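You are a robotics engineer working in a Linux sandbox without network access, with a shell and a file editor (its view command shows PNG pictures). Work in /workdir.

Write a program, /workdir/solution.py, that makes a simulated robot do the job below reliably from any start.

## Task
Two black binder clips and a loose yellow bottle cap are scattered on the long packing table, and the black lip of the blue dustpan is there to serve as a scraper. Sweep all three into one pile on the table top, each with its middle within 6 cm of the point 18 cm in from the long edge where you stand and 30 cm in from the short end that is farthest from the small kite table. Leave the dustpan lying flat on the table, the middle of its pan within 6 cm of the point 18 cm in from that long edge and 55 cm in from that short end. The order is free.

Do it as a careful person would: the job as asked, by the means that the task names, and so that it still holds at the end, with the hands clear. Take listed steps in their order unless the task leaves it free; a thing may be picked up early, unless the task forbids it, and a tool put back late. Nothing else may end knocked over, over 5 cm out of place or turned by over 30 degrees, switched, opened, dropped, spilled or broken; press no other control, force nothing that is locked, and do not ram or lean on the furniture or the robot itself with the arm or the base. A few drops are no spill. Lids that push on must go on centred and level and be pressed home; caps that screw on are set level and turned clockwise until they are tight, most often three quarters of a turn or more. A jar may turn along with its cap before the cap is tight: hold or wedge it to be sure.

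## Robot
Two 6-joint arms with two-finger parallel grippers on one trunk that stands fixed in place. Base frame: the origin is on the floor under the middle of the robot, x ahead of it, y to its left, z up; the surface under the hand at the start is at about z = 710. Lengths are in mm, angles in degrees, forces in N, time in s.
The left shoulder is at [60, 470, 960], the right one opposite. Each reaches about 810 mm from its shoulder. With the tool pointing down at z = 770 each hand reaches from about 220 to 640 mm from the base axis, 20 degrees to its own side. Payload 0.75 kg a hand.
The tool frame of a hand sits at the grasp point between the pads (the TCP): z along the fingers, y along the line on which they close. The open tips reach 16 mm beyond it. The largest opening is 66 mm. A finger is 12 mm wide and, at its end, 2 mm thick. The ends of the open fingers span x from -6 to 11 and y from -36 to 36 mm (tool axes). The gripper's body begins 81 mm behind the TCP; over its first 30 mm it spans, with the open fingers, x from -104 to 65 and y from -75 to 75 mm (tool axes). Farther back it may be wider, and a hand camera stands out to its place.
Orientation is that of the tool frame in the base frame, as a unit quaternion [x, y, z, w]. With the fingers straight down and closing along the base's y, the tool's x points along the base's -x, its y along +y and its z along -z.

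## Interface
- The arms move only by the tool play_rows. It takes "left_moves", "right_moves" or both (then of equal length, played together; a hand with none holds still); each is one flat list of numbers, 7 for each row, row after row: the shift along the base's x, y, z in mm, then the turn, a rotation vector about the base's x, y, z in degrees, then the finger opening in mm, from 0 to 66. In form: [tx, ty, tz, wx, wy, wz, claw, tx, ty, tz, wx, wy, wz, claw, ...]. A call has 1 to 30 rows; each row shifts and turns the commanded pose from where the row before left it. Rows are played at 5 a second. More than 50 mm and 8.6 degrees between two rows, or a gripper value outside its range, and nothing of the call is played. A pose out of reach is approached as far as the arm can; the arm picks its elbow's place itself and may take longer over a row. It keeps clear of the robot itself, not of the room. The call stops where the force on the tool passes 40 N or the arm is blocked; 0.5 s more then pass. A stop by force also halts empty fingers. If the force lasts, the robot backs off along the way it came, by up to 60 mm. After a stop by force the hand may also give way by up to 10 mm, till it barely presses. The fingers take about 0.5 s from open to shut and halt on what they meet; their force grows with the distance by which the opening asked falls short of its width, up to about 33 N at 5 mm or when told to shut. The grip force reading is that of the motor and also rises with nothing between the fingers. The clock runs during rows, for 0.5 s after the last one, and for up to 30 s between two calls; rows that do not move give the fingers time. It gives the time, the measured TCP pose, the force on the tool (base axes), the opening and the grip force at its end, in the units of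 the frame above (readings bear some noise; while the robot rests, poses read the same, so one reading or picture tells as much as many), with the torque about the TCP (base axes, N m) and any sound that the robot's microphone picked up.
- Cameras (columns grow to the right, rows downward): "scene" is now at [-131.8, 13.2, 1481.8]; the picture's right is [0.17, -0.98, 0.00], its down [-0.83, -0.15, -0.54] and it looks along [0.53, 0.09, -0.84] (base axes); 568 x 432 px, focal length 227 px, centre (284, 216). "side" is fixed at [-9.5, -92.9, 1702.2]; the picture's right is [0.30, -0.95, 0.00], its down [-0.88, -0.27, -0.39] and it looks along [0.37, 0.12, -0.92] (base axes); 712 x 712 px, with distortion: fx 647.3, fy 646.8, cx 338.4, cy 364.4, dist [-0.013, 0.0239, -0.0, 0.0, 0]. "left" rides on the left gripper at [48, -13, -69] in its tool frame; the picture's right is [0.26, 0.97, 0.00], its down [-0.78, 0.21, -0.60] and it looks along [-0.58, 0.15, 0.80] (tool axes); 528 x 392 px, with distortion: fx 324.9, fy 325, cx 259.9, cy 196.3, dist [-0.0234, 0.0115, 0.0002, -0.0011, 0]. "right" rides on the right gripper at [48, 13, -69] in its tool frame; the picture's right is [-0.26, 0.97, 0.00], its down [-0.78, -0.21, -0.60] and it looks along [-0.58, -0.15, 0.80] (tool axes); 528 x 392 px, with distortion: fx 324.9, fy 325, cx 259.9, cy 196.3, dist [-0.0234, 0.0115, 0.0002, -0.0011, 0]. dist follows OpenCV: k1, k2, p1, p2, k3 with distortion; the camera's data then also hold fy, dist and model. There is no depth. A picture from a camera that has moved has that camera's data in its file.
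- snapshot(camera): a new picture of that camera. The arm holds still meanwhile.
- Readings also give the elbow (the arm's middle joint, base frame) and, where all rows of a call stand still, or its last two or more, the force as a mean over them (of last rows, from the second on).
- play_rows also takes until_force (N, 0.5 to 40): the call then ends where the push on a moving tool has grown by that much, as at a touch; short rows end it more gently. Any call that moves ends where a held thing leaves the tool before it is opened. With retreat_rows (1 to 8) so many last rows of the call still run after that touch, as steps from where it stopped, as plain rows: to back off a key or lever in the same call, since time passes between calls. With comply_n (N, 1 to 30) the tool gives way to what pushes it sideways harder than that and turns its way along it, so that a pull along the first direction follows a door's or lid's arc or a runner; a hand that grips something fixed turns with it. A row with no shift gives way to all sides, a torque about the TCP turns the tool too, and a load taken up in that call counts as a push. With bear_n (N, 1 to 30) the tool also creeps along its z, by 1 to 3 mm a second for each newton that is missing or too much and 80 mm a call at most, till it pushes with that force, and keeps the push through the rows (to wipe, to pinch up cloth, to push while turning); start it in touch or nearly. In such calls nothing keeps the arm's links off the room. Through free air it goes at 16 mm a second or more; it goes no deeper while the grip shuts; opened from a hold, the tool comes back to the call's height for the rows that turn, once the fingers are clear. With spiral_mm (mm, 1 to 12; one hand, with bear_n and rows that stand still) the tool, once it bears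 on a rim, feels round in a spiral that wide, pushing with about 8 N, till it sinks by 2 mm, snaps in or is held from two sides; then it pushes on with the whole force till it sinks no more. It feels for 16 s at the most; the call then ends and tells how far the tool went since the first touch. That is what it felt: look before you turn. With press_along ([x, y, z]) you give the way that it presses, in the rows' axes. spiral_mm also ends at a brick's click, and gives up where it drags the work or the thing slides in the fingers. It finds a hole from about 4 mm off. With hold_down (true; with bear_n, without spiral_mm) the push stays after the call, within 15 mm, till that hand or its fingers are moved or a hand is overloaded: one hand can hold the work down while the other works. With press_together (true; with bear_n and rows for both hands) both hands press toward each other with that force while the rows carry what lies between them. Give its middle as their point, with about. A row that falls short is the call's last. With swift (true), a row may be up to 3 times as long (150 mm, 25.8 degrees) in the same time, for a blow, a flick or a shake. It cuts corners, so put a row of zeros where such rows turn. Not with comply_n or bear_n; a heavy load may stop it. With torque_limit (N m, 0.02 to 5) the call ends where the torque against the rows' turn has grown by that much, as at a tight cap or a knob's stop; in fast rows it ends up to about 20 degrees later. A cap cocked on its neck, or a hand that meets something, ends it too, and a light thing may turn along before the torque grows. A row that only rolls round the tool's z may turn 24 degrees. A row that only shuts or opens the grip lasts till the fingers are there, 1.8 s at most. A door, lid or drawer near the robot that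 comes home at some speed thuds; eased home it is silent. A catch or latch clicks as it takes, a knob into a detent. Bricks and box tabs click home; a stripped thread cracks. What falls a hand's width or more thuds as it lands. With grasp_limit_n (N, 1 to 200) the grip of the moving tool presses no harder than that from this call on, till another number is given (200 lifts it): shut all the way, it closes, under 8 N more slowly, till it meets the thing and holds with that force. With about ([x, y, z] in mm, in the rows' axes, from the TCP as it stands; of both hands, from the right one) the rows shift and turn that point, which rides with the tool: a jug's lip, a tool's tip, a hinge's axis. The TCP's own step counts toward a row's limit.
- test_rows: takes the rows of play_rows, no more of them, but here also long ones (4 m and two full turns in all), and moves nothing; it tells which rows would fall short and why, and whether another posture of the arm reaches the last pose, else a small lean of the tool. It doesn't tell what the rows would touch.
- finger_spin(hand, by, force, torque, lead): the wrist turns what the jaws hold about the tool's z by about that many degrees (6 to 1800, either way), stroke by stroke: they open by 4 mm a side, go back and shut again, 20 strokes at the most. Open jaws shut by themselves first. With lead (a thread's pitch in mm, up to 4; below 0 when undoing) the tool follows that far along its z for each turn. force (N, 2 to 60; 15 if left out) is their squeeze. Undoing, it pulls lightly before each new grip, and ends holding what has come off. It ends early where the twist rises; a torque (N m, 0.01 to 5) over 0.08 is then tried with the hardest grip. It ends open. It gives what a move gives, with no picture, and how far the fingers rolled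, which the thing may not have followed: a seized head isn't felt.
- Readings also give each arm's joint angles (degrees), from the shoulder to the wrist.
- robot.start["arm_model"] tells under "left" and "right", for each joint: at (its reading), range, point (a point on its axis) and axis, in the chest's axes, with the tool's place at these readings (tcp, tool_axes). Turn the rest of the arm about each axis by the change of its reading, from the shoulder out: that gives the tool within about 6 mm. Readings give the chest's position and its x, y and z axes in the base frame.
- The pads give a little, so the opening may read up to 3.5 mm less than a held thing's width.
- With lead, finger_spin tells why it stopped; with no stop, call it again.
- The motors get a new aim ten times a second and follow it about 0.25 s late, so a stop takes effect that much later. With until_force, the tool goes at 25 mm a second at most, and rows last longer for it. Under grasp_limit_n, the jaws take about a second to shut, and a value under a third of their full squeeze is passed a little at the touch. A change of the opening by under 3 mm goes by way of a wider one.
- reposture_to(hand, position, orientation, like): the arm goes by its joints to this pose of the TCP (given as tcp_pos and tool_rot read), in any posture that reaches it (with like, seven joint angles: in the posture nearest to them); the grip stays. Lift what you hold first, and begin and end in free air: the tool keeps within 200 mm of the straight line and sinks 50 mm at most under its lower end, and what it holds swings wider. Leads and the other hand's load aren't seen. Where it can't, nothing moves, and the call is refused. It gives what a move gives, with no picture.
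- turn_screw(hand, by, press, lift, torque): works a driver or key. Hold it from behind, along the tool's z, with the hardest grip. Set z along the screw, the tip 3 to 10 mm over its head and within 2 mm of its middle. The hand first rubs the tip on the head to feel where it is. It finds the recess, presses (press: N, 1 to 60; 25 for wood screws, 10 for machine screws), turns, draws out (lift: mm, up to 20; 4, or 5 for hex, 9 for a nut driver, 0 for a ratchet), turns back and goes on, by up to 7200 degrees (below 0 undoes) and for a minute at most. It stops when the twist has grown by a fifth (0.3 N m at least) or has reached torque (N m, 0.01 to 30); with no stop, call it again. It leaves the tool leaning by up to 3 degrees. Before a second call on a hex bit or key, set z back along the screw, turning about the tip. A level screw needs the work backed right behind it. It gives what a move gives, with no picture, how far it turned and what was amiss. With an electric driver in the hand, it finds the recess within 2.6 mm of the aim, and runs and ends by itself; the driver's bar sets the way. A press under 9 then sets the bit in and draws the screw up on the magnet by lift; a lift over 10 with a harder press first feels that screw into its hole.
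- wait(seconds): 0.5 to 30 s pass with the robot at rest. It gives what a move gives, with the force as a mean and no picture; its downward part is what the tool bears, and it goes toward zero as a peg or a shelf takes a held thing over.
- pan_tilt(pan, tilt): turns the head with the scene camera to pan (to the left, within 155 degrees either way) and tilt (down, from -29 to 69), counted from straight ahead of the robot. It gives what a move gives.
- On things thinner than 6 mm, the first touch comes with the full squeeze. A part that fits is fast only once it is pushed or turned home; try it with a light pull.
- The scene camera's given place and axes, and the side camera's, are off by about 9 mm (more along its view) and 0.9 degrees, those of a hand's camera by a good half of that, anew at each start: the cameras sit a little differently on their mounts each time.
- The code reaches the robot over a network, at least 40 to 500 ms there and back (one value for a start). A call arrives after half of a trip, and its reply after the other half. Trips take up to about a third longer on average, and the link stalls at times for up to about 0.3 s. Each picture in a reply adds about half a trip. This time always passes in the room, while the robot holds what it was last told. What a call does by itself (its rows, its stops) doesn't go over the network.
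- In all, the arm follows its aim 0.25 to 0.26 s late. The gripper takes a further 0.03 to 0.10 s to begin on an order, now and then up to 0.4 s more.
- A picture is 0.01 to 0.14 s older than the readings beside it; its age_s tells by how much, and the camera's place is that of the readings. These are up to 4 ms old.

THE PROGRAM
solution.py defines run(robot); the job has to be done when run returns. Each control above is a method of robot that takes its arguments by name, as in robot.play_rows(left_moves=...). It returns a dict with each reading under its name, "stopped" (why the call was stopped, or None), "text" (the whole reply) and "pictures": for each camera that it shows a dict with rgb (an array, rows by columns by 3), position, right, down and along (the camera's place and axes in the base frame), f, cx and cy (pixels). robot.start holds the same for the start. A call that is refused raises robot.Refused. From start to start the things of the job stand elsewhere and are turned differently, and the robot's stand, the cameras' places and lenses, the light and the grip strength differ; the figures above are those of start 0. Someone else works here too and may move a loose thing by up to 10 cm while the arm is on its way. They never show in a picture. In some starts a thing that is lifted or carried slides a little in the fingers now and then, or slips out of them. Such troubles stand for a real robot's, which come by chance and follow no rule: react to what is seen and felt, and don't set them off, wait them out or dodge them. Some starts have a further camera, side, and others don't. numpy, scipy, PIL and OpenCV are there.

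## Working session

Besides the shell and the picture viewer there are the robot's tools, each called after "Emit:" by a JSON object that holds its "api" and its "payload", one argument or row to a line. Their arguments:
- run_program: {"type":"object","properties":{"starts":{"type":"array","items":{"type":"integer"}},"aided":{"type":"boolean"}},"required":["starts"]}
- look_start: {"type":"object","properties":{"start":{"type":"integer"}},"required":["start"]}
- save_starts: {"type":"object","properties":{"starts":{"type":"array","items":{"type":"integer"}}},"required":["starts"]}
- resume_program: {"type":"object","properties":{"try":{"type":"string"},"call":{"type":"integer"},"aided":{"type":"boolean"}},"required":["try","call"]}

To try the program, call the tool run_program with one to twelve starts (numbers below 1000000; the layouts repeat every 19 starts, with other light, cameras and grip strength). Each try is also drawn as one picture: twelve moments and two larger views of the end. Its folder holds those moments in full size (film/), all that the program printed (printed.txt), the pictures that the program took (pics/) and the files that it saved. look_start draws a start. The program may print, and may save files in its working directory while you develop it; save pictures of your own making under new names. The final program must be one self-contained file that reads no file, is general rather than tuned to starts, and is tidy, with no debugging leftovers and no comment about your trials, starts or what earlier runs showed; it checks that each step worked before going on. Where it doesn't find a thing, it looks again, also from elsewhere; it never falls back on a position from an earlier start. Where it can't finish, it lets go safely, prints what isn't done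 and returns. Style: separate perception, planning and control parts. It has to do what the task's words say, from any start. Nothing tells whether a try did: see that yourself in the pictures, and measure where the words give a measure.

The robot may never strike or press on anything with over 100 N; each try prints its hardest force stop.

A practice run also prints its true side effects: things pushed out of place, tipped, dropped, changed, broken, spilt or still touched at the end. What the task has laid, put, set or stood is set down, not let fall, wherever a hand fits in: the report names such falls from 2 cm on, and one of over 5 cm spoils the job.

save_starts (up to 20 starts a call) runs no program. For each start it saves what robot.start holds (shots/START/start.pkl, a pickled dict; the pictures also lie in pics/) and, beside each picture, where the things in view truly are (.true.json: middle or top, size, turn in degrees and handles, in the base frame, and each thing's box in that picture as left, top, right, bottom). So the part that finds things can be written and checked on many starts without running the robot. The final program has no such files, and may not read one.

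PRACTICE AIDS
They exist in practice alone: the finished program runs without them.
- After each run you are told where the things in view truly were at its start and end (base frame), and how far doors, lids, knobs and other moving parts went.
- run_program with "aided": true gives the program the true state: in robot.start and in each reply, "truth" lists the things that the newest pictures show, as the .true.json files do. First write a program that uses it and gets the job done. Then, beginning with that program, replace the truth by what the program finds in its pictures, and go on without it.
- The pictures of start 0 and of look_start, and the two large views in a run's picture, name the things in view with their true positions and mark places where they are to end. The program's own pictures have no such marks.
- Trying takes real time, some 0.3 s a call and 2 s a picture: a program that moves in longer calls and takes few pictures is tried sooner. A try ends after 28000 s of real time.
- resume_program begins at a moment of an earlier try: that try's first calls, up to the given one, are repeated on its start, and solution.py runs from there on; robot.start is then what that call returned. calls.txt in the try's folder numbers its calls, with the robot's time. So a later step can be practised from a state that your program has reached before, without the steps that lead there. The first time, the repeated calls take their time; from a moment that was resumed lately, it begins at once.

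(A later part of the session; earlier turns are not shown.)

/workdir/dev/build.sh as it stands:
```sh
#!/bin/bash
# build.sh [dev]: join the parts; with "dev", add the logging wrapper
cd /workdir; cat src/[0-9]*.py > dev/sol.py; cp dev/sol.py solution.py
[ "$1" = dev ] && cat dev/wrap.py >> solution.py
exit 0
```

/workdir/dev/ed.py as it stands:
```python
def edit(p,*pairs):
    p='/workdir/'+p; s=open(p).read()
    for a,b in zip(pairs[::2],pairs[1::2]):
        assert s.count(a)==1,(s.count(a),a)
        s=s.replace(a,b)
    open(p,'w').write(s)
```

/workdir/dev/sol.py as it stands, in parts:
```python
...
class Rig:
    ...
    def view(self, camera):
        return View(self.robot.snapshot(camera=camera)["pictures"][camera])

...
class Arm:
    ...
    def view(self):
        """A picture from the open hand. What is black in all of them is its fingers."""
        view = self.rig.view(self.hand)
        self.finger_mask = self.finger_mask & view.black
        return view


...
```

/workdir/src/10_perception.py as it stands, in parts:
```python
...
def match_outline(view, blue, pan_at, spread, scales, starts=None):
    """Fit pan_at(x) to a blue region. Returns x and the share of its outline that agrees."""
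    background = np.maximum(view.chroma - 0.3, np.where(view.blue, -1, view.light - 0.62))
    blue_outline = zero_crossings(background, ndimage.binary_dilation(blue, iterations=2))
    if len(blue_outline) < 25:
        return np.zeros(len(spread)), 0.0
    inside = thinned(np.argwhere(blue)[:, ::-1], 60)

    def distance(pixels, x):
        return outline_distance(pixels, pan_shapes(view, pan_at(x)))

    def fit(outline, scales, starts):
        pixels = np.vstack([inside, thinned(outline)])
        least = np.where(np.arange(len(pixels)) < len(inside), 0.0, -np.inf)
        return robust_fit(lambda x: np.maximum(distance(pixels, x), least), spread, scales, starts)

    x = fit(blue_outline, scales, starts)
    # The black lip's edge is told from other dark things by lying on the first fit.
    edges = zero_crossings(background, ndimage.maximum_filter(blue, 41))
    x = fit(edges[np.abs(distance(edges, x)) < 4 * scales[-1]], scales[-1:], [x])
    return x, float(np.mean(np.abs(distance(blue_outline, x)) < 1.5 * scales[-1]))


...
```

View /workdir/pics/a.png

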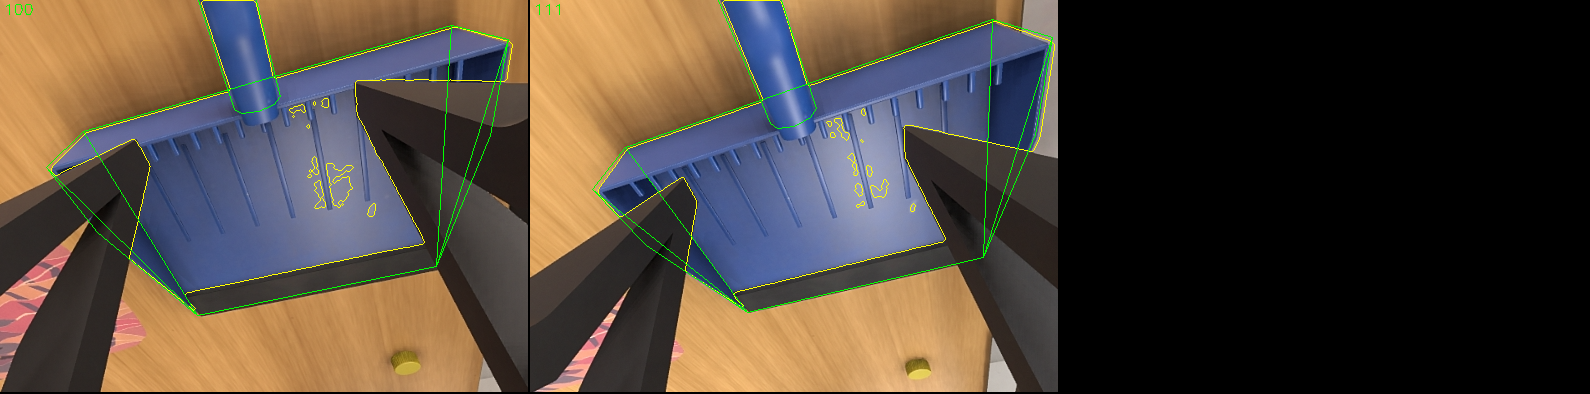

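```bash
cd /workdir/dev && python - <<'E'
from ed import edit
edit('src/10_perception.py','''    background = np.maximum(view.chroma - 0.3, np.where(view.blue, -1, view.light - 0.62))
''','''    brightness = np.where(ndimage.binary_fill_holes(blue | view.bluish), -1, view.light - 0.62)
    near_wood = ndimage.maximum_filter(view.chroma, 7) > 0.3
    background = np.where(near_wood, view.chroma - 0.3, brightness)
''')
E
./build.sh dev; python tp.py
```

```text
95 0.1 ['a2', 'l19', 'l14'] (array([ 0., -1.]), ['a2', 'l16']) (array([-1., -1.]), ['a0', 'l22']) pan [-2.3  1.8] -0.1 tool [-0.9  1.1 -0.9] [-2.2 -1.5  7.3]
96 0.2 ['a1', 'l16'] (array([ 5., -0.]), ['a1', 'l16', 'l14']) (array([ 1., -0.]), ['a1', 'l19', 'l17']) pan [-0.5  6.1] -0.2 tool [1.1 1.8 1.3] [-1.6  0.8  3.4]
97 0.1 ['a2', 'l13', 'l18'] (array([ 3., -2.]), ['a1', 'l14']) (array([-2., -2.]), ['a0', 'l12', 'l12']) pan [-0.4 -1.2] -0.2 tool [-1.4 -2.1  1.1] [-0.   1.8 -3. ]
98 0.1 ['a1', 'l11', 'l13'] (array([ 1., -1.]), ['a1', 'l11']) (array([ 3., -1.]), ['a1', 'l9', 'l13']) pan [0.3 4.4] -0.1 tool [ 5.6  1.8 -0.8] [-4.3 -1.3  3.4]
99 0.4 ['a2', 'l12', 'l15'] (array([ 5., -1.]), ['a1', 'l16']) (array([ 2., -1.]), ['a1', 'l13', 'l15']) pan [-0.1  2.7] -0.6 tool [ 1.3  2.8 -0.1] [-4.2 -2.5  2.5]
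100 0.2 ['a1', 'l19', 'l15'] (array([-5., -2.]), ['a16', 'l18']) (array([-1., -2.]), ['a0', 'l20']) pan [-1.  -0.4] -0.5 tool [ 0.5 -2.6  0.2] [-1.4  1.8 -0.6]
101 0.1 ['a2', 'l13', 'l12'] (array([ 1., -1.]), ['a1', 'l13']) (array([ 1., -1.]), ['a2', 'l16']) pan [-3.5  1.9] 0.5 tool [-0.5 -0.5  0.6] [-2.8 -0.4 -1. ]
102 0.2 ['a2', 'l12', 'l18'] (array([ 4., -2.]), ['a2', 'l16', 'l11']) (array([ 2., -2.]), ['a2', 'l10']) pan [0.3 4.6] -0.0 tool [ 1.8 -0.8  1.7] [ 0.1  3.2 -3.7]
103 0.2 ['a2', 'l13', 'l11'] (array([ 2., -0.]), ['a1', 'l10']) (array([-3., -0.]), ['a1', 'l11']) pan [-2.5  2.4] -0.4 tool [-2.9  0.6  1.1] [ 2.1  1.5 -3.2]
104 0.1 ['a2', 'l13', 'l15'] (array([-0., -1.]), ['a5', 'l16', 'l16']) (array([-2., -1.]), ['a1', 'l14', 'l15']) pan [-0.7 -0. ] -0.6 tool [-1.3  1.7  0.8] [ 4.6 -0.9 -6.3]
105 0.1 ['a2', 'l14', 'l12'] (array([ 4., -1.]), ['a0', 'l14', 'l12']) (array([-1., -1.]), ['a3', 'l17', 'l13']) pan [0.9 4.6] -0.1 tool [-0.4  5.9  1.8] [1.9 1.9 3.5]
106 0.2 ['a2', 'l17', 'l17'] (array([ 0., -0.]), ['a2', 'l18', 'l14']) (array([-0., -0.]), ['a1', 'l15']) pan [0.3 0.8] -0.0 tool [-0.6  1.   1. ] [2.4 1.1 0.3]
107 0.1 ['a1', 'l17', 'l19'] (array([-0., -1.]), ['a2', 'l19', 'l17']) (array([-2., -1.]), ['a1', 'l18', 'l19']) pan [0.5 0.6] -0.7 tool [ 0.6 -0.1  0.3] [-2.   1.3  4. ]
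108 0.3 ['a2', 'l19', 'l14'] (array([-1., -1.]), ['a1', 'l17']) (array([ 3., -1.]), ['a1', 'l24']) pan [0.7 0.3] 0.3 tool [ 0.9 -1.4  0.5] [-3.8  0.6 -0.4]
109 0.4 ['a3', 'l18', 'l16'] (array([2., 1.]), ['a1', 'l18']) (array([-2.,  1.]), ['a2', 'l18']) pan [-0.4  3.4] 0.6 tool [0.4 0.4 0.5] [-0.6  2.1  0.1]
110 0.1 ['a1', 'l13', 'l15'] (array([-3., -2.]), ['a1', 'l14']) (array([-3., -2.]), ['a2', 'l13']) pan [-3.8  3. ] -0.3 tool [-4.6  2.2  0.4] [ 1.2  1.2 -0.1]
111 0.3 ['a2', 'l12'] (array([ 5., -2.]), ['a2', 'l13']) (array([ 1., -2.]), ['a1', 'l9']) pan [-1.4  1.1] -0.3 tool [-1.6  1.4  1. ] [ 0.9  0.6 -3.9]
112 0.3 ['l12', 'l18'] (array([18., -2.]), ['a10', 'l17', 'l11']) (array([25., -2.]), ['a1', 'l12']) pan [-0.8 -0.1] -0.0 tool [-1.4  0.9 -0.6] [1.2 0.9 0.7]
113 0.2 ['a2', 'l16', 'l16'] (array([ 0., -1.]), ['a2', 'l16']) (array([-0., -1.]), ['a3', 'l18', 'l16']) pan [-0.8  1.9] -0.1 tool [ 0.2  4.1 -0.6] [-0.5 -1.2  2.4]
[ 87.2 613.3 268.5 170.2]
```

Emit:
{"api": "run_program", "payload": {
  "starts": [0,2],
  "aided": true
}}

```text
start 0: the program ran to its end; ended at 508 s after 305 calls; force stops 0; side effects: none; picture: runs/011_start0/film.png
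truly, at the start (base frame, mm): binder clip middle [359.0, 332.0, 718.0], turned 10.0 degrees; packing table front top [350.0, -310.0, 710.0], turned -90.0 degrees; binder clip middle [484.0, 26.0, 718.0], turned 141.0 degrees; lid middle [320.0, 30.0, 717.0], turned -90.0 degrees; dustpan middle [370.0, -261.0, 742.0], turned 4.0 degrees
truly, at the end (base frame, mm): binder clip middle [370.0, 134.0, 718.0], turned 100.0 degrees; packing table front top [350.0, -310.0, 710.0], turned -90.0 degrees; binder clip middle [416.0, 132.0, 718.0], turned 160.0 degrees; lid middle [364.0, 110.0, 717.0], turned -95.0 degrees; dustpan middle [389.0, -68.0, 742.0], turned -60.0 degrees
The clips and the cap are in the pile, and the dustpan lies at its place.

start 2: the program ran to its end; ended at 153 s after 92 calls; force stops 0; side effects: none; picture: runs/011_start2/film.png
truly, at the start (base frame, mm): binder clip middle [337.0, 146.0, 718.0], turned 130.0 degrees; packing table front top [350.0, -410.0, 710.0], turned -90.0 degrees; binder clip middle [545.0, -66.0, 718.0], turned -131.0 degrees; lid middle [320.0, -70.0, 717.0], turned -90.0 degrees; dustpan middle [316.0, -332.0, 742.0], turned 86.0 degrees
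truly, at the end (base frame, mm): binder clip middle [380.0, 44.0, 718.0], turned 111.0 degrees; packing table front top [350.0, -410.0, 710.0], turned -90.0 degrees; binder clip middle [432.0, 12.0, 718.0], turned -145.0 degrees; lid middle [377.0, 19.0, 717.0], turned -84.0 degrees; dustpan middle [386.0, -155.0, 742.0], turned -60.0 degrees
The clips and the cap are in the pile, and the dustpan lies at its place.
```

```bash
cd /workdir; cat runs/011_start2/dbg.txt; grep -v '^ *[0-9]* *[0-9.]*     [lr] ' runs/011_start0/dbg.txt | head -120
```

```text
  5   8.6 TABLE pile (400.6,39.5) yaw 0.07
  6   8.6 SEEN cap(322,-71):136 clip(348,153):125 clip(529,-56):159
  6   8.6 PICK pan lip (328,-162) yaw 86.0 true (328,-161) 86.1
  9  12.8   over (-1.9,-1.7,-0.1) (-0.2,1.8,-2.6)
 12  18.7     r 3 tcp(313,-394,750) op21 F6 lip(329,-161) z(0,0) y86 p0 rel(0,-8,0) g(-233,0,40) l(320,-70) b(337,146) b(545,-66)
 13  20.4     r 5 tcp(342,-388,772) op21 F10 lip(354,-159) z(1,0) y86 p5 rel(0,-13,0) g(-234,-1,40)
 14  24.3     r 16 tcp(352,-338,918) op21 F13 lip(361,-158) z(48,48) y86 p31 rel(2,-39,-1) g(-237,0,41)
 15  24.3   hold (1.6,5.4,-4.1) (-0.2,-2.9,1.3) hinge 40.5
 15  24.3 SEEN cap(322,-72):136 clip(348,153):125 clip(529,-56):159
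 15  24.3 SWEEP right drag (567,-144)->(410,-47) yaw -31 pitch 36 score 138 exp (322,-72) (348,153) (407,19)
 16  29.6     r 20 tcp(432,-59,951) op22 F31 lip(561,-166) z(43,69) y-31 p38 rel(2,-44,1) g(-246,3,42)
 17  29.6   hold (1.1,-8.4,-0.5) (-2.5,1.4,-1.8) hinge 43.2
 18  31.3     r 3 tcp(426,-53,897) op22 F31 lip(570,-148) z(0,2) y-31 p36 rel(-1,-43,-1) g(-249,3,49)
 19  32.8     r 4 tcp(425,-52,897) op22 F20 lip(568,-141) z(1,2) y-30 p36 rel(2,-35,0) g(-246,2,49)
 20  34.1     r 3 tcp(409,-38,898) op22 F6 lip(551,-127) z(0,0) y-31 p37 rel(2,-36,0) g(-246,3,49)
 21  37.1     r 12 tcp(280,34,881) op22 F24 lip(437,-66) z(0,2) y-30 p30 rel(0,-29,-1) g(-247,4,50) l(320,-70) b(337,146) b(437,-1)
 22  38.2     r 2 tcp(268,45,886) op22 F27 lip(424,-54) z(3,4) y-30 p31 rel(0,-30,-1) g(-248,3,50) l(320,-70) b(337,146) b(428,6)
 23  39.3     r 2 tcp(286,35,882) op22 F16 lip(440,-64) z(0,1) y-31 p31 rel(0,-30,0) g(-247,4,50)
 24  41.8     r 9 tcp(287,29,925) op22 F10 lip(426,-67) z(18,28) y-31 p37 rel(0,-45,-1) g(-251,3,49)
 25  42.9     r 2 tcp(288,35,946) op22 F10 lip(428,-55) z(42,43) y-31 p38 rel(0,-45,0) g(-251,4,49)
 26  44.3     r 3 tcp(320,-33,981) op22 F27 lip(432,-103) z(56,53) y-31 p47 rel(1,-46,0) g(-249,3,48)
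 27  44.3   hold (-4.8,-0.4,-4.0) (-0.7,0.4,-0.3) hinge 52.5
 27  44.3 SEEN cap(321,-71):136 clip(417,16):28 clip(348,153):125
 27  44.3 SWEEP right push (372,-142)->(439,-29) yaw 59 pitch 49 score 119 exp (379,27) (417,16) (348,153)
 28  48.7     r 16 tcp(334,-213,1012) op22 F19 lip(377,-100) z(94,72) y60 p49 rel(0,-42,-2) g(-245,2,53)
 29  48.7   hold (0.3,2.9,-1.7) (-0.7,-1.3,0.7) hinge 42.6
 30  50.5     r 4 tcp(330,-221,988) op22 F4 lip(373,-135) z(52,45) y60 p54 rel(-2,-42,-2) g(-244,2,53)
 31  52.6     r 7 tcp(315,-246,912) op22 F16 lip(389,-125) z(0,5) y60 p42 rel(2,-25,-1) g(-239,2,54) l(324,-64) b(337,146) b(428,6)
 32  53.9     r 3 tcp(326,-228,931) op21 F15 lip(396,-104) z(23,18) y59 p42 rel(-1,-27,-1) g(-240,3,53) l(326,-60) b(337,146) b(428,6)
 33  56.1     r 8 tcp(376,-145,922) op21 F20 lip(442,-22) z(13,7) y60 p42 rel(-1,-27,-1) g(-240,3,53)
 34  57.2     r 2 tcp(383,-133,923) op21 F22 lip(451,-11) z(16,7) y59 p42 rel(-2,-27,-1) g(-240,3,53) l(326,-60) b(337,146) b(431,10)
 35  58.3     r 2 tcp(371,-149,911) op22 F24 lip(441,-21) z(9,1) y59 p40 rel(-1,-24,-1) g(-239,3,53) l(326,-60) b(337,146) b(432,12)
 36  61.0     r 10 tcp(390,-124,1015) op22 F30 lip(464,10) z(115,109) y60 p39 rel(-1,-25,-2) g(-240,3,53)
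 37  61.9     r 1 tcp(388,-122,1007) op22 F6 lip(459,10) z(107,98) y59 p39 rel(-2,-25,-2) g(-239,3,53)
 38  63.4     r 4 tcp(324,-195,965) op22 F16 lip(401,-47) z(80,65) y59 p34 rel(-3,-31,-1) g(-241,3,54)
 39  63.4   hold (-0.9,0.0,0.5) (0.7,1.1,-0.3) hinge 32.0
 39  63.4 SEEN cap(326,-62):126 clip(348,153):124 clip(421,24):25
 39  63.4 LAY right lip (460,-281) yaw -60 lean 8 slide (0)
 40  69.6     r 21 tcp(364,-113,923) op22 F19 lip(440,-256) z(11,15) y-60 p40 rel(-1,-51,0) g(-253,1,48)
 41  69.6   hold (0.1,-4.4,0.9) (-0.5,0.8,-0.9) hinge 51.4
 42  72.8     r 11 tcp(368,-108,856) op21 F16 lip(478,-286) z(0,0) y-58 p23 rel(0,-32,-2) g(-250,1,51)
 43  75.1     r 8 tcp(350,-75,776) op21 F16 lip(474,-286) z(0,1) y-59 p2 rel(0,-11,-1) g(-247,2,53)
 44  76.2     r 2 tcp(349,-70,763) op21 F21 lip(474,-284) z(0,0) y-59 p0 rel(0,-8,-1) g(-247,1,53)
 48  84.0 SEEN cap(329,-61):123 clip(421,24):26 clip(348,153):124
 48  84.0 PICK pan lip (470,-282) yaw -59.8 true (474,-284) -59.7
 51  88.7   over (3.8,13.6,-5.1) (2.4,2.6,2.7)
 56  96.2     l 3 tcp(349,-94,755) op21 F6 lip(474,-284) z(0,0) y-59 p0 rel(0,-24,0) g(-227,-12,45)
 57  97.7     l 3 tcp(350,-94,763) op21 F12 lip(474,-283) z(0,0) y-59 p1 rel(0,-24,0) g(-228,-12,45)
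 58 100.5     l 11 tcp(360,-112,859) op21 F10 lip(469,-284) z(32,32) y-60 p18 rel(0,-41,1) g(-230,-12,46)
 59 102.3     l 5 tcp(401,-19,940) op21 F12 lip(493,-168) z(74,76) y-61 p30 rel(0,-41,1) g(-230,-9,46)
 60 102.3   hold (2.0,-6.0,4.5) (0.4,-0.6,-1.2) hinge 41.8
 60 102.3 SEEN cap(327,-61):124 clip(421,23):25 clip(348,153):124
 60 102.3 SWEEP left drag (299,-109)->(361,-6) yaw -121 pitch 36 score 134 exp (380,26) (421,23) (348,153)
 61 105.8     l 11 tcp(380,20,951) op21 F27 lip(285,-118) z(80,90) y-121 p31 rel(0,-40,1) g(-225,3,47)
 62 105.8   hold (-2.0,0.3,-0.8) (-0.2,-0.2,-0.8) hinge 41.1
 63 107.5     l 3 tcp(382,29,913) op21 F30 lip(295,-105) z(35,39) y-121 p34 rel(1,-39,0) g(-225,3,47)
 64 109.3     l 6 tcp(381,25,904) op21 F26 lip(319,-92) z(8,0) y-119 p42 rel(1,-40,-1) g(-225,2,49)
 65 110.6     l 3 tcp(393,40,890) op21 F7 lip(323,-85) z(0,0) y-118 p39 rel(2,-36,-2) g(-225,1,49) l(331,-51) b(337,146) b(432,12)
 66 112.7     l 7 tcp(434,116,859) op22 F26 lip(342,-32) z(1,0) y-121 p28 rel(-2,-24,-1) g(-225,3,46) l(358,3) b(337,146) b(432,12)
 67 114.0     l 3 tcp(447,128,878) op21 F19 lip(364,-8) z(-1,0) y-120 p34 rel(0,-30,-1) g(-227,3,48) l(375,25) b(337,146) b(432,12)
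 68 115.1     l 2 tcp(434,113,882) op22 F12 lip(353,-20) z(0,1) y-120 p35 rel(0,-32,-1) g(-226,3,48) l(376,25) b(337,146) b(432,12)
 69 117.5     l 9 tcp(434,104,940) op21 F11 lip(349,-34) z(61,66) y-119 p34 rel(1,-40,-1) g(-228,3,47)
 70 120.5     l 11 tcp(479,110,935) op21 F12 lip(574,-32) z(65,63) y-59 p31 rel(2,-41,-1) g(-230,-7,47)
 71 120.5   hold (-1.8,-1.7,1.5) (0.4,-0.9,1.5) hinge 42.3
 71 120.5 SEEN cap(378,23):28 clip(420,23):26 clip(348,153):125
 71 120.5 SWEEP left push (351,218)->(414,82) yaw -65 pitch 49 score 129 exp (378,23) (420,23) (394,54)
 72 123.4     l 9 tcp(321,287,1005) op21 F16 lip(361,202) z(78,82) y-64 p54 rel(2,-41,1) g(-229,-4,46)
 73 123.4   hold (0.3,-2.8,3.9) (0.2,-0.4,-0.1) hinge 41.9
 74 125.2     l 4 tcp(311,300,966) op21 F7 lip(349,217) z(38,43) y-65 p55 rel(2,-41,1) g(-230,-4,46)
 75 127.3     l 7 tcp(302,325,904) op21 F15 lip(360,213) z(0,0) y-64 p45 rel(0,-29,-1) g(-227,-4,45)
 76 128.4     l 2 tcp(308,308,912) op21 F14 lip(366,194) z(8,9) y-64 p45 rel(1,-30,0) g(-227,-4,46)
 77 130.9     l 9 tcp(359,203,908) op21 F17 lip(412,94) z(0,3) y-65 p46 rel(1,-31,1) g(-226,-5,45) l(376,25) b(375,59) b(432,12)
 78 132.0     l 2 tcp(363,188,909) op21 F18 lip(414,80) z(0,4) y-66 p47 rel(0,-31,1) g(-226,-6,46) l(377,20) b(379,45) b(432,12)
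 79 133.1     l 2 tcp(355,204,900) op22 F19 lip(413,86) z(0,3) y-65 p43 rel(0,-26,0) g(-225,-6,45) l(377,19) b(380,44) b(432,12)
 80 135.5     l 9 tcp(370,182,986) op21 F13 lip(424,67) z(80,86) y-65 p45 rel(1,-29,1) g(-226,-6,46)
 81 136.8     l 3 tcp(324,233,968) op21 F15 lip(390,86) z(86,95) y-65 p34 rel(2,-31,1) g(-227,-5,46)
 82 136.8   hold (-4.5,-0.7,0.4) (-0.1,0.2,0.5) hinge 33.3
 83 136.8 SEEN cap(381,19):28 clip(397,46):7 clip(422,20):29
 83 136.8 LAY left lip (460,-301) yaw -60 lean 24 slide (0)
 84 141.2     l 14 tcp(348,-104,843) op22 F27 lip(460,-278) z(23,15) y-61 p17 rel(-1,-42,2) g(-231,-12,47)
 85 141.2   hold (1.4,5.0,3.7) (-0.8,1.4,-0.1) hinge 44.1
 86 143.5     l 6 tcp(354,-122,785) op22 F25 lip(472,-308) z(0,0) y-60 p7 rel(0,-31,1) g(-228,-12,47)
 87 144.8     l 3 tcp(347,-109,756) op22 F27 lip(470,-301) z(0,0) y-60 p0 rel(0,-24,0) g(-227,-12,46)
 88 145.9     l 2 tcp(348,-112,756) op22 F16 lip(471,-304) z(0,0) y-60 p0 rel(0,-25,0) g(-227,-12,46)
 92 153.0 SEEN cap(381,19):28 clip(394,46):9 clip(419,25):23
 92 153.0 END l(377,19) b(380,44) b(432,12) pan middle (9,11)
  5   8.9 TABLE pile (403.1,141.1) yaw 0.32
  6   8.9 SEEN cap(324,30):136 clip(494,39):137 clip(363,315):178
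  6   8.9 PICK pan lip (541,-248) yaw 4.1 true (541,-249) 3.9
 10  17.0   over (0.5,1.1,-0.5) (-2.5,-0.7,7.3)
 16  28.9   hold (3.1,-0.1,-0.1) (-0.8,-0.1,-0.9) hinge 37.1
 16  28.9 SEEN cap(324,30):136 clip(494,39):137 clip(363,315):178
 16  28.9 LAY right lip (404,-259) yaw -90 lean 0 slide (0)
 18  34.2   hold (-2.3,-4.6,2.3) (0.0,-2.2,-0.8) hinge 40.3
 19  34.2   hold (-1.5,0.2,1.5) (-0.0,-0.2,0.2) hinge 40.5
 19  34.2 SEEN cap(324,30):136 clip(848,-344):658 clip(494,38):137
 19  34.2 LAY right lip (404,-259) yaw -90 lean 0 slide (0)
 21  36.9   hold (-2.1,0.6,0.6) (-0.0,-0.4,0.5) hinge 40.9
 23  39.9   hold (-2.3,0.5,0.8) (0.0,1.0,0.5) hinge 40.9
 23  39.9 SEEN cap(324,30):136 clip(494,39):137 clip(363,315):178
 23  39.9 LAY right lip (404,-259) yaw -90 lean 0 slide (0)
 25  43.6   hold (0.2,1.4,3.1) (0.0,-1.2,-0.1) hinge 41.0
 26  43.6   hold (-1.1,0.6,1.7) (-0.0,-0.1,0.1) hinge 41.0
 26  43.6 SEEN cap(324,30):136 clip(843,-389):688 clip(846,-362):670
 26  43.6 LAY right lip (404,-227) yaw -90 lean -12 slide (0)
 28  47.0   hold (-1.7,-0.2,-1.8) (-0.0,-0.6,-0.1) hinge 41.0
 30  50.1   hold (-4.6,-0.3,-4.4) (-0.0,1.7,-0.2) hinge 44.7
 30  50.1 SEEN cap(324,30):136 clip(494,39):137 clip(363,315):178
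 30  50.1 LAY right lip (404,-259) yaw -90 lean 0 slide (0)
 32  53.9   hold (1.6,2.2,0.8) (-0.0,-1.4,0.8) hinge 45.5
 40  71.0 SEEN cap(324,30):136 clip(363,315):178 clip(495,45):133
 40  71.0 PICK pan lip (418,-254) yaw -90.8 true (416,-258) -90.6
 43  76.2   over (3.6,1.6,-1.7) (-1.3,0.8,2.1)
 50  90.3   hold (-4.7,-3.5,2.9) (1.0,-0.6,-0.4) hinge 38.9
 50  90.3 SEEN cap(323,30):136 clip(495,37):138 clip(363,315):178
 50  90.3 SWEEP left drag (346,388)->(392,189) yaw 103 pitch 42 score 175 exp (323,30) (495,37) (399,157)
 52  96.5   hold (-2.1,-1.5,1.1) (0.7,-2.8,1.2) hinge 41.0
 62 113.6   hold (-4.1,0.1,-0.6) (0.0,-0.1,-0.2) hinge 43.6
 62 113.6 SEEN cap(324,30):136 clip(392,163):24 clip(408,150):10
 62 113.6 SWEEP left drag (318,-29)->(395,78) yaw -125 pitch 42 score 147 exp (390,123) (392,163) (408,150)
 65 123.8   hold (0.8,-2.9,-4.2) (0.4,0.7,-0.7) hinge 40.9
 74 138.2   hold (-2.5,-0.1,0.2) (-0.2,-0.3,-0.0) hinge 31.2
 74 138.2 SEEN cap(377,108):42 clip(403,153):12 clip(496,39):137
 74 138.2 SWEEP left drag (522,-46)->(424,83) yaw -52 pitch 30 score 138 exp (377,108) (403,153) (422,136)
 76 142.4   hold (-3.5,-3.3,0.6) (-1.2,1.6,0.5) hinge 47.3
 86 158.6   hold (-2.4,1.1,1.3) (-0.2,0.2,-0.5) hinge 53.0
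 86 158.6 SEEN cap(376,108):42 clip(438,104):50 clip(403,151):9
 86 158.6 SWEEP left drag (468,30)->(416,84) yaw -46 pitch 42 score 101 exp (376,108) (414,130) (403,151)
 88 160.9   hold (1.1,-3.2,2.0) (0.3,-0.3,0.5) hinge 53.2
 98 175.2   hold (-2.3,-1.0,0.5) (0.7,-0.7,0.9) hinge 52.9
 98 175.2 SEEN cap(376,108):42 clip(437,105):50 clip(403,151):9
 98 175.2 SWEEP left drag (467,36)->(438,102) yaw -66 pitch 42 score 102 exp (375,111) (425,133) (403,151)
100 177.4   hold (-1.4,0.8,-0.1) (0.4,-0.9,-0.4) hinge 53.3
110 191.6   hold (-1.9,3.5,-1.0) (0.1,-0.2,0.2) hinge 47.6
110 191.6 SEEN cap(376,108):42 clip(437,105):49 clip(404,151):9
110 191.6 SWEEP left drag (495,49)->(466,114) yaw -66 pitch 42 score 99 exp (375,111) (425,133) (404,151)
112 193.4   hold (-1.5,-0.8,1.2) (-0.2,0.5,-0.2) hinge 47.6
122 207.8   hold (-1.7,1.5,0.3) (0.4,-1.0,0.1) hinge 48.3
122 207.8 SEEN cap(376,108):42 clip(437,105):49 clip(404,151):9
122 207.8 SWEEP left drag (440,25)->(411,90) yaw -66 pitch 42 score 98 exp (375,111) (425,133) (404,151)
124 210.0   hold (0.5,-3.6,0.3) (-0.2,0.5,0.0) hinge 49.1
134 224.6   hold (-1.0,3.9,-1.2) (0.0,-0.1,0.2) hinge 43.2
134 224.6 SEEN cap(376,108):42 clip(437,105):49 clip(404,151):9
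134 224.6 SWEEP left drag (447,16)->(395,70) yaw -46 pitch 49 score 92 exp (376,108) (414,130) (404,151)
136 227.2   hold (-2.4,-0.7,1.8) (-0.7,0.8,-0.1) hinge 43.0
146 241.5   hold (2.1,-2.9,-0.6) (-0.0,0.0,-0.1) hinge 42.9
146 241.5 SEEN cap(376,108):42 clip(437,104):50 clip(403,151):9
146 241.5 SWEEP left drag (414,14)->(387,81) yaw -67 pitch 42 score 94 exp (375,112) (425,133) (403,151)
148 243.7   hold (0.2,1.9,-1.3) (0.3,-0.7,-0.2) hinge 43.6
158 258.4   hold (2.4,-1.9,1.8) (-0.5,1.1,0.3) hinge 47.2
158 258.4 SEEN cap(376,108):43 clip(435,108):46 clip(403,151):9
158 258.4 SWEEP left drag (483,50)->(438,105) yaw -50 pitch 42 score 92 exp (376,108) (416,131) (403,151)
160 260.6   hold (-4.5,3.1,-1.5) (0.5,-0.7,-0.2) hinge 47.6
170 274.8   hold (-0.2,2.6,-0.5) (0.8,-0.9,0.3) hinge 43.2
170 274.8 SEEN cap(376,108):42 clip(436,109):46 clip(404,151):9
170 274.8 SWEEP left drag (488,52)->(426,80) yaw -24 pitch 49 score 91 exp (376,108) (411,120) (404,151)
172 277.4   hold (-0.8,1.6,-3.6) (-2.4,1.1,-1.0) hinge 44.5
182 291.3   hold (5.2,0.5,1.6) (-0.2,0.1,0.5) hinge 29.9
182 291.3 SEEN cap(376,108):42 clip(437,108):47 clip(403,151):9
182 291.3 SWEEP left push (436,43)->(405,105) yaw 116 pitch 56 score 83 exp (375,110) (425,134) (403,151)
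185 299.7   hold (-0.2,4.3,-4.7) (0.1,-0.3,-1.0) hinge 30.5
187 302.5   hold (-2.5,4.1,-1.0) (0.6,-1.2,0.4) hinge 30.4
187 302.5 SEEN cap(377,108):42 clip(402,155):14 clip(436,109):45
187 302.5 SWEEP left drag (480,27)->(418,56) yaw -24 pitch 42 score 83 exp (377,108) (402,155) (411,120)
189 308.7   hold (0.2,-5.7,-4.1) (0.7,-0.3,-0.0) hinge 40.3
199 323.0   hold (3.8,-1.6,0.7) (-2.2,1.0,-0.2) hinge 42.6
199 323.0 SEEN cap(376,108):42 clip(437,108):47 clip(404,151):9
199 323.0 SWEEP left drag (437,33)->(437,92) yaw -89 pitch 42 score 81 exp (376,125) (437,125) (404,151)
201 326.5   hold (-1.5,-0.9,-2.5) (-0.0,1.9,-0.2) hinge 42.0
211 341.6   hold (-0.8,0.8,3.6) (1.0,-1.9,0.7) hinge 33.3
211 341.6 SEEN cap(376,108):42 clip(437,115):42 clip(403,151):9
211 341.6 SWEEP left drag (422,9)->(379,59) yaw -49 pitch 49 score 66 exp (376,108) (420,134) (403,151)
213 344.3   hold (-3.8,0.9,1.4) (-0.9,1.0,-0.3) hinge 33.1
223 358.4   hold (3.8,-2.0,-1.6) (0.3,-0.3,0.2) hinge 26.8
223 358.4 SEEN cap(376,108):42 clip(437,114):42 clip(404,151):9
223 358.4 SWEEP left push (467,65)->(433,120) yaw 121 pitch 56 score 73 exp (376,108) (424,135) (404,151)
226 367.9   hold (0.2,4.5,-3.6) (-0.5,0.8,-0.5) hinge 29.5
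235 381.0   hold (1.3,3.8,1.1) (0.2,-0.4,0.6) hinge 10.3
235 381.0 SEEN cap(367,122):40 clip(374,179):47 clip(402,177):36
235 381.0 SWEEP left drag (341,245)->(373,181) yaw 116 pitch 42 score 196 exp (367,122) (388,151) (410,162)
237 383.4   hold (-2.7,0.6,1.4) (0.2,-0.3,-0.2) hinge 10.7
246 397.6   hold (-1.2,0.5,4.6) (-0.2,0.5,-0.2) hinge 0.5
246 397.6 SEEN cap(367,123):40 clip(379,167):35 clip(410,170):29
246 397.6 LAY left lip (463,-211) yaw -60 lean 8 slide (0)
249 406.2   hold (-0.5,-1.0,4.2) (-0.6,1.0,-0.4) hinge 6.9
256 418.3 SEEN cap(366,123):41 clip(379,170):37 clip(410,171):30
256 418.3 PICK pan lip (481,-229) yaw -59.7 true (482,-231) -59.4
259 425.0   over (3.3,2.2,-4.1) (-1.7,-1.1,5.6)
265 437.1   hold (-1.9,-2.7,1.7) (0.6,-1.0,-0.4) hinge 34.1
265 437.1 SEEN cap(366,123):41 clip(379,169):36 clip(410,171):30
265 437.1 LAY right lip (463,-211) yaw -60 lean 8 slide (0)
267 439.9   hold (-1.5,-0.1,1.1) (-0.0,-0.0,0.2) hinge 34.2
274 455.0 SEEN cap(366,123):40 clip(379,170):37 clip(410,171):30
274 455.0 PICK pan lip (471,-206) yaw -59.4 true (471,-208) -59.2
277 459.4   over (-2.7,-0.8,-0.8) (-1.7,-0.2,2.1)
283 470.7   hold (-5.2,-3.8,-0.4) (0.4,-0.7,0.0) hinge 41.8
283 470.7 SEEN cap(366,123):41 clip(378,169):37 clip(408,171):30
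283 470.7 SWEEP left push (385,234)->(407,178) yaw -68 pitch 42 score 147 exp (366,123) (385,151) (412,162)
285 475.2   hold (-4.3,3.8,-1.0) (0.3,-0.8,0.1) hinge 46.5
295 489.4   hold (-0.9,-1.4,-1.8) (0.2,-0.5,0.1) hinge 31.4
296 489.4 SEEN cap(370,112):44 clip(393,134):11 clip(426,147):23
296 489.4 LAY left lip (463,-211) yaw -60 lean 16 slide (0)
298 494.4   hold (0.7,-6.6,3.7) (-0.5,0.8,0.3) hinge 44.4
305 507.2 SEEN cap(370,112):44 clip(391,136):13 clip(422,146):19
305 507.2 END l(364,110) b(370,134) b(416,132) pan middle (11,-2)
```

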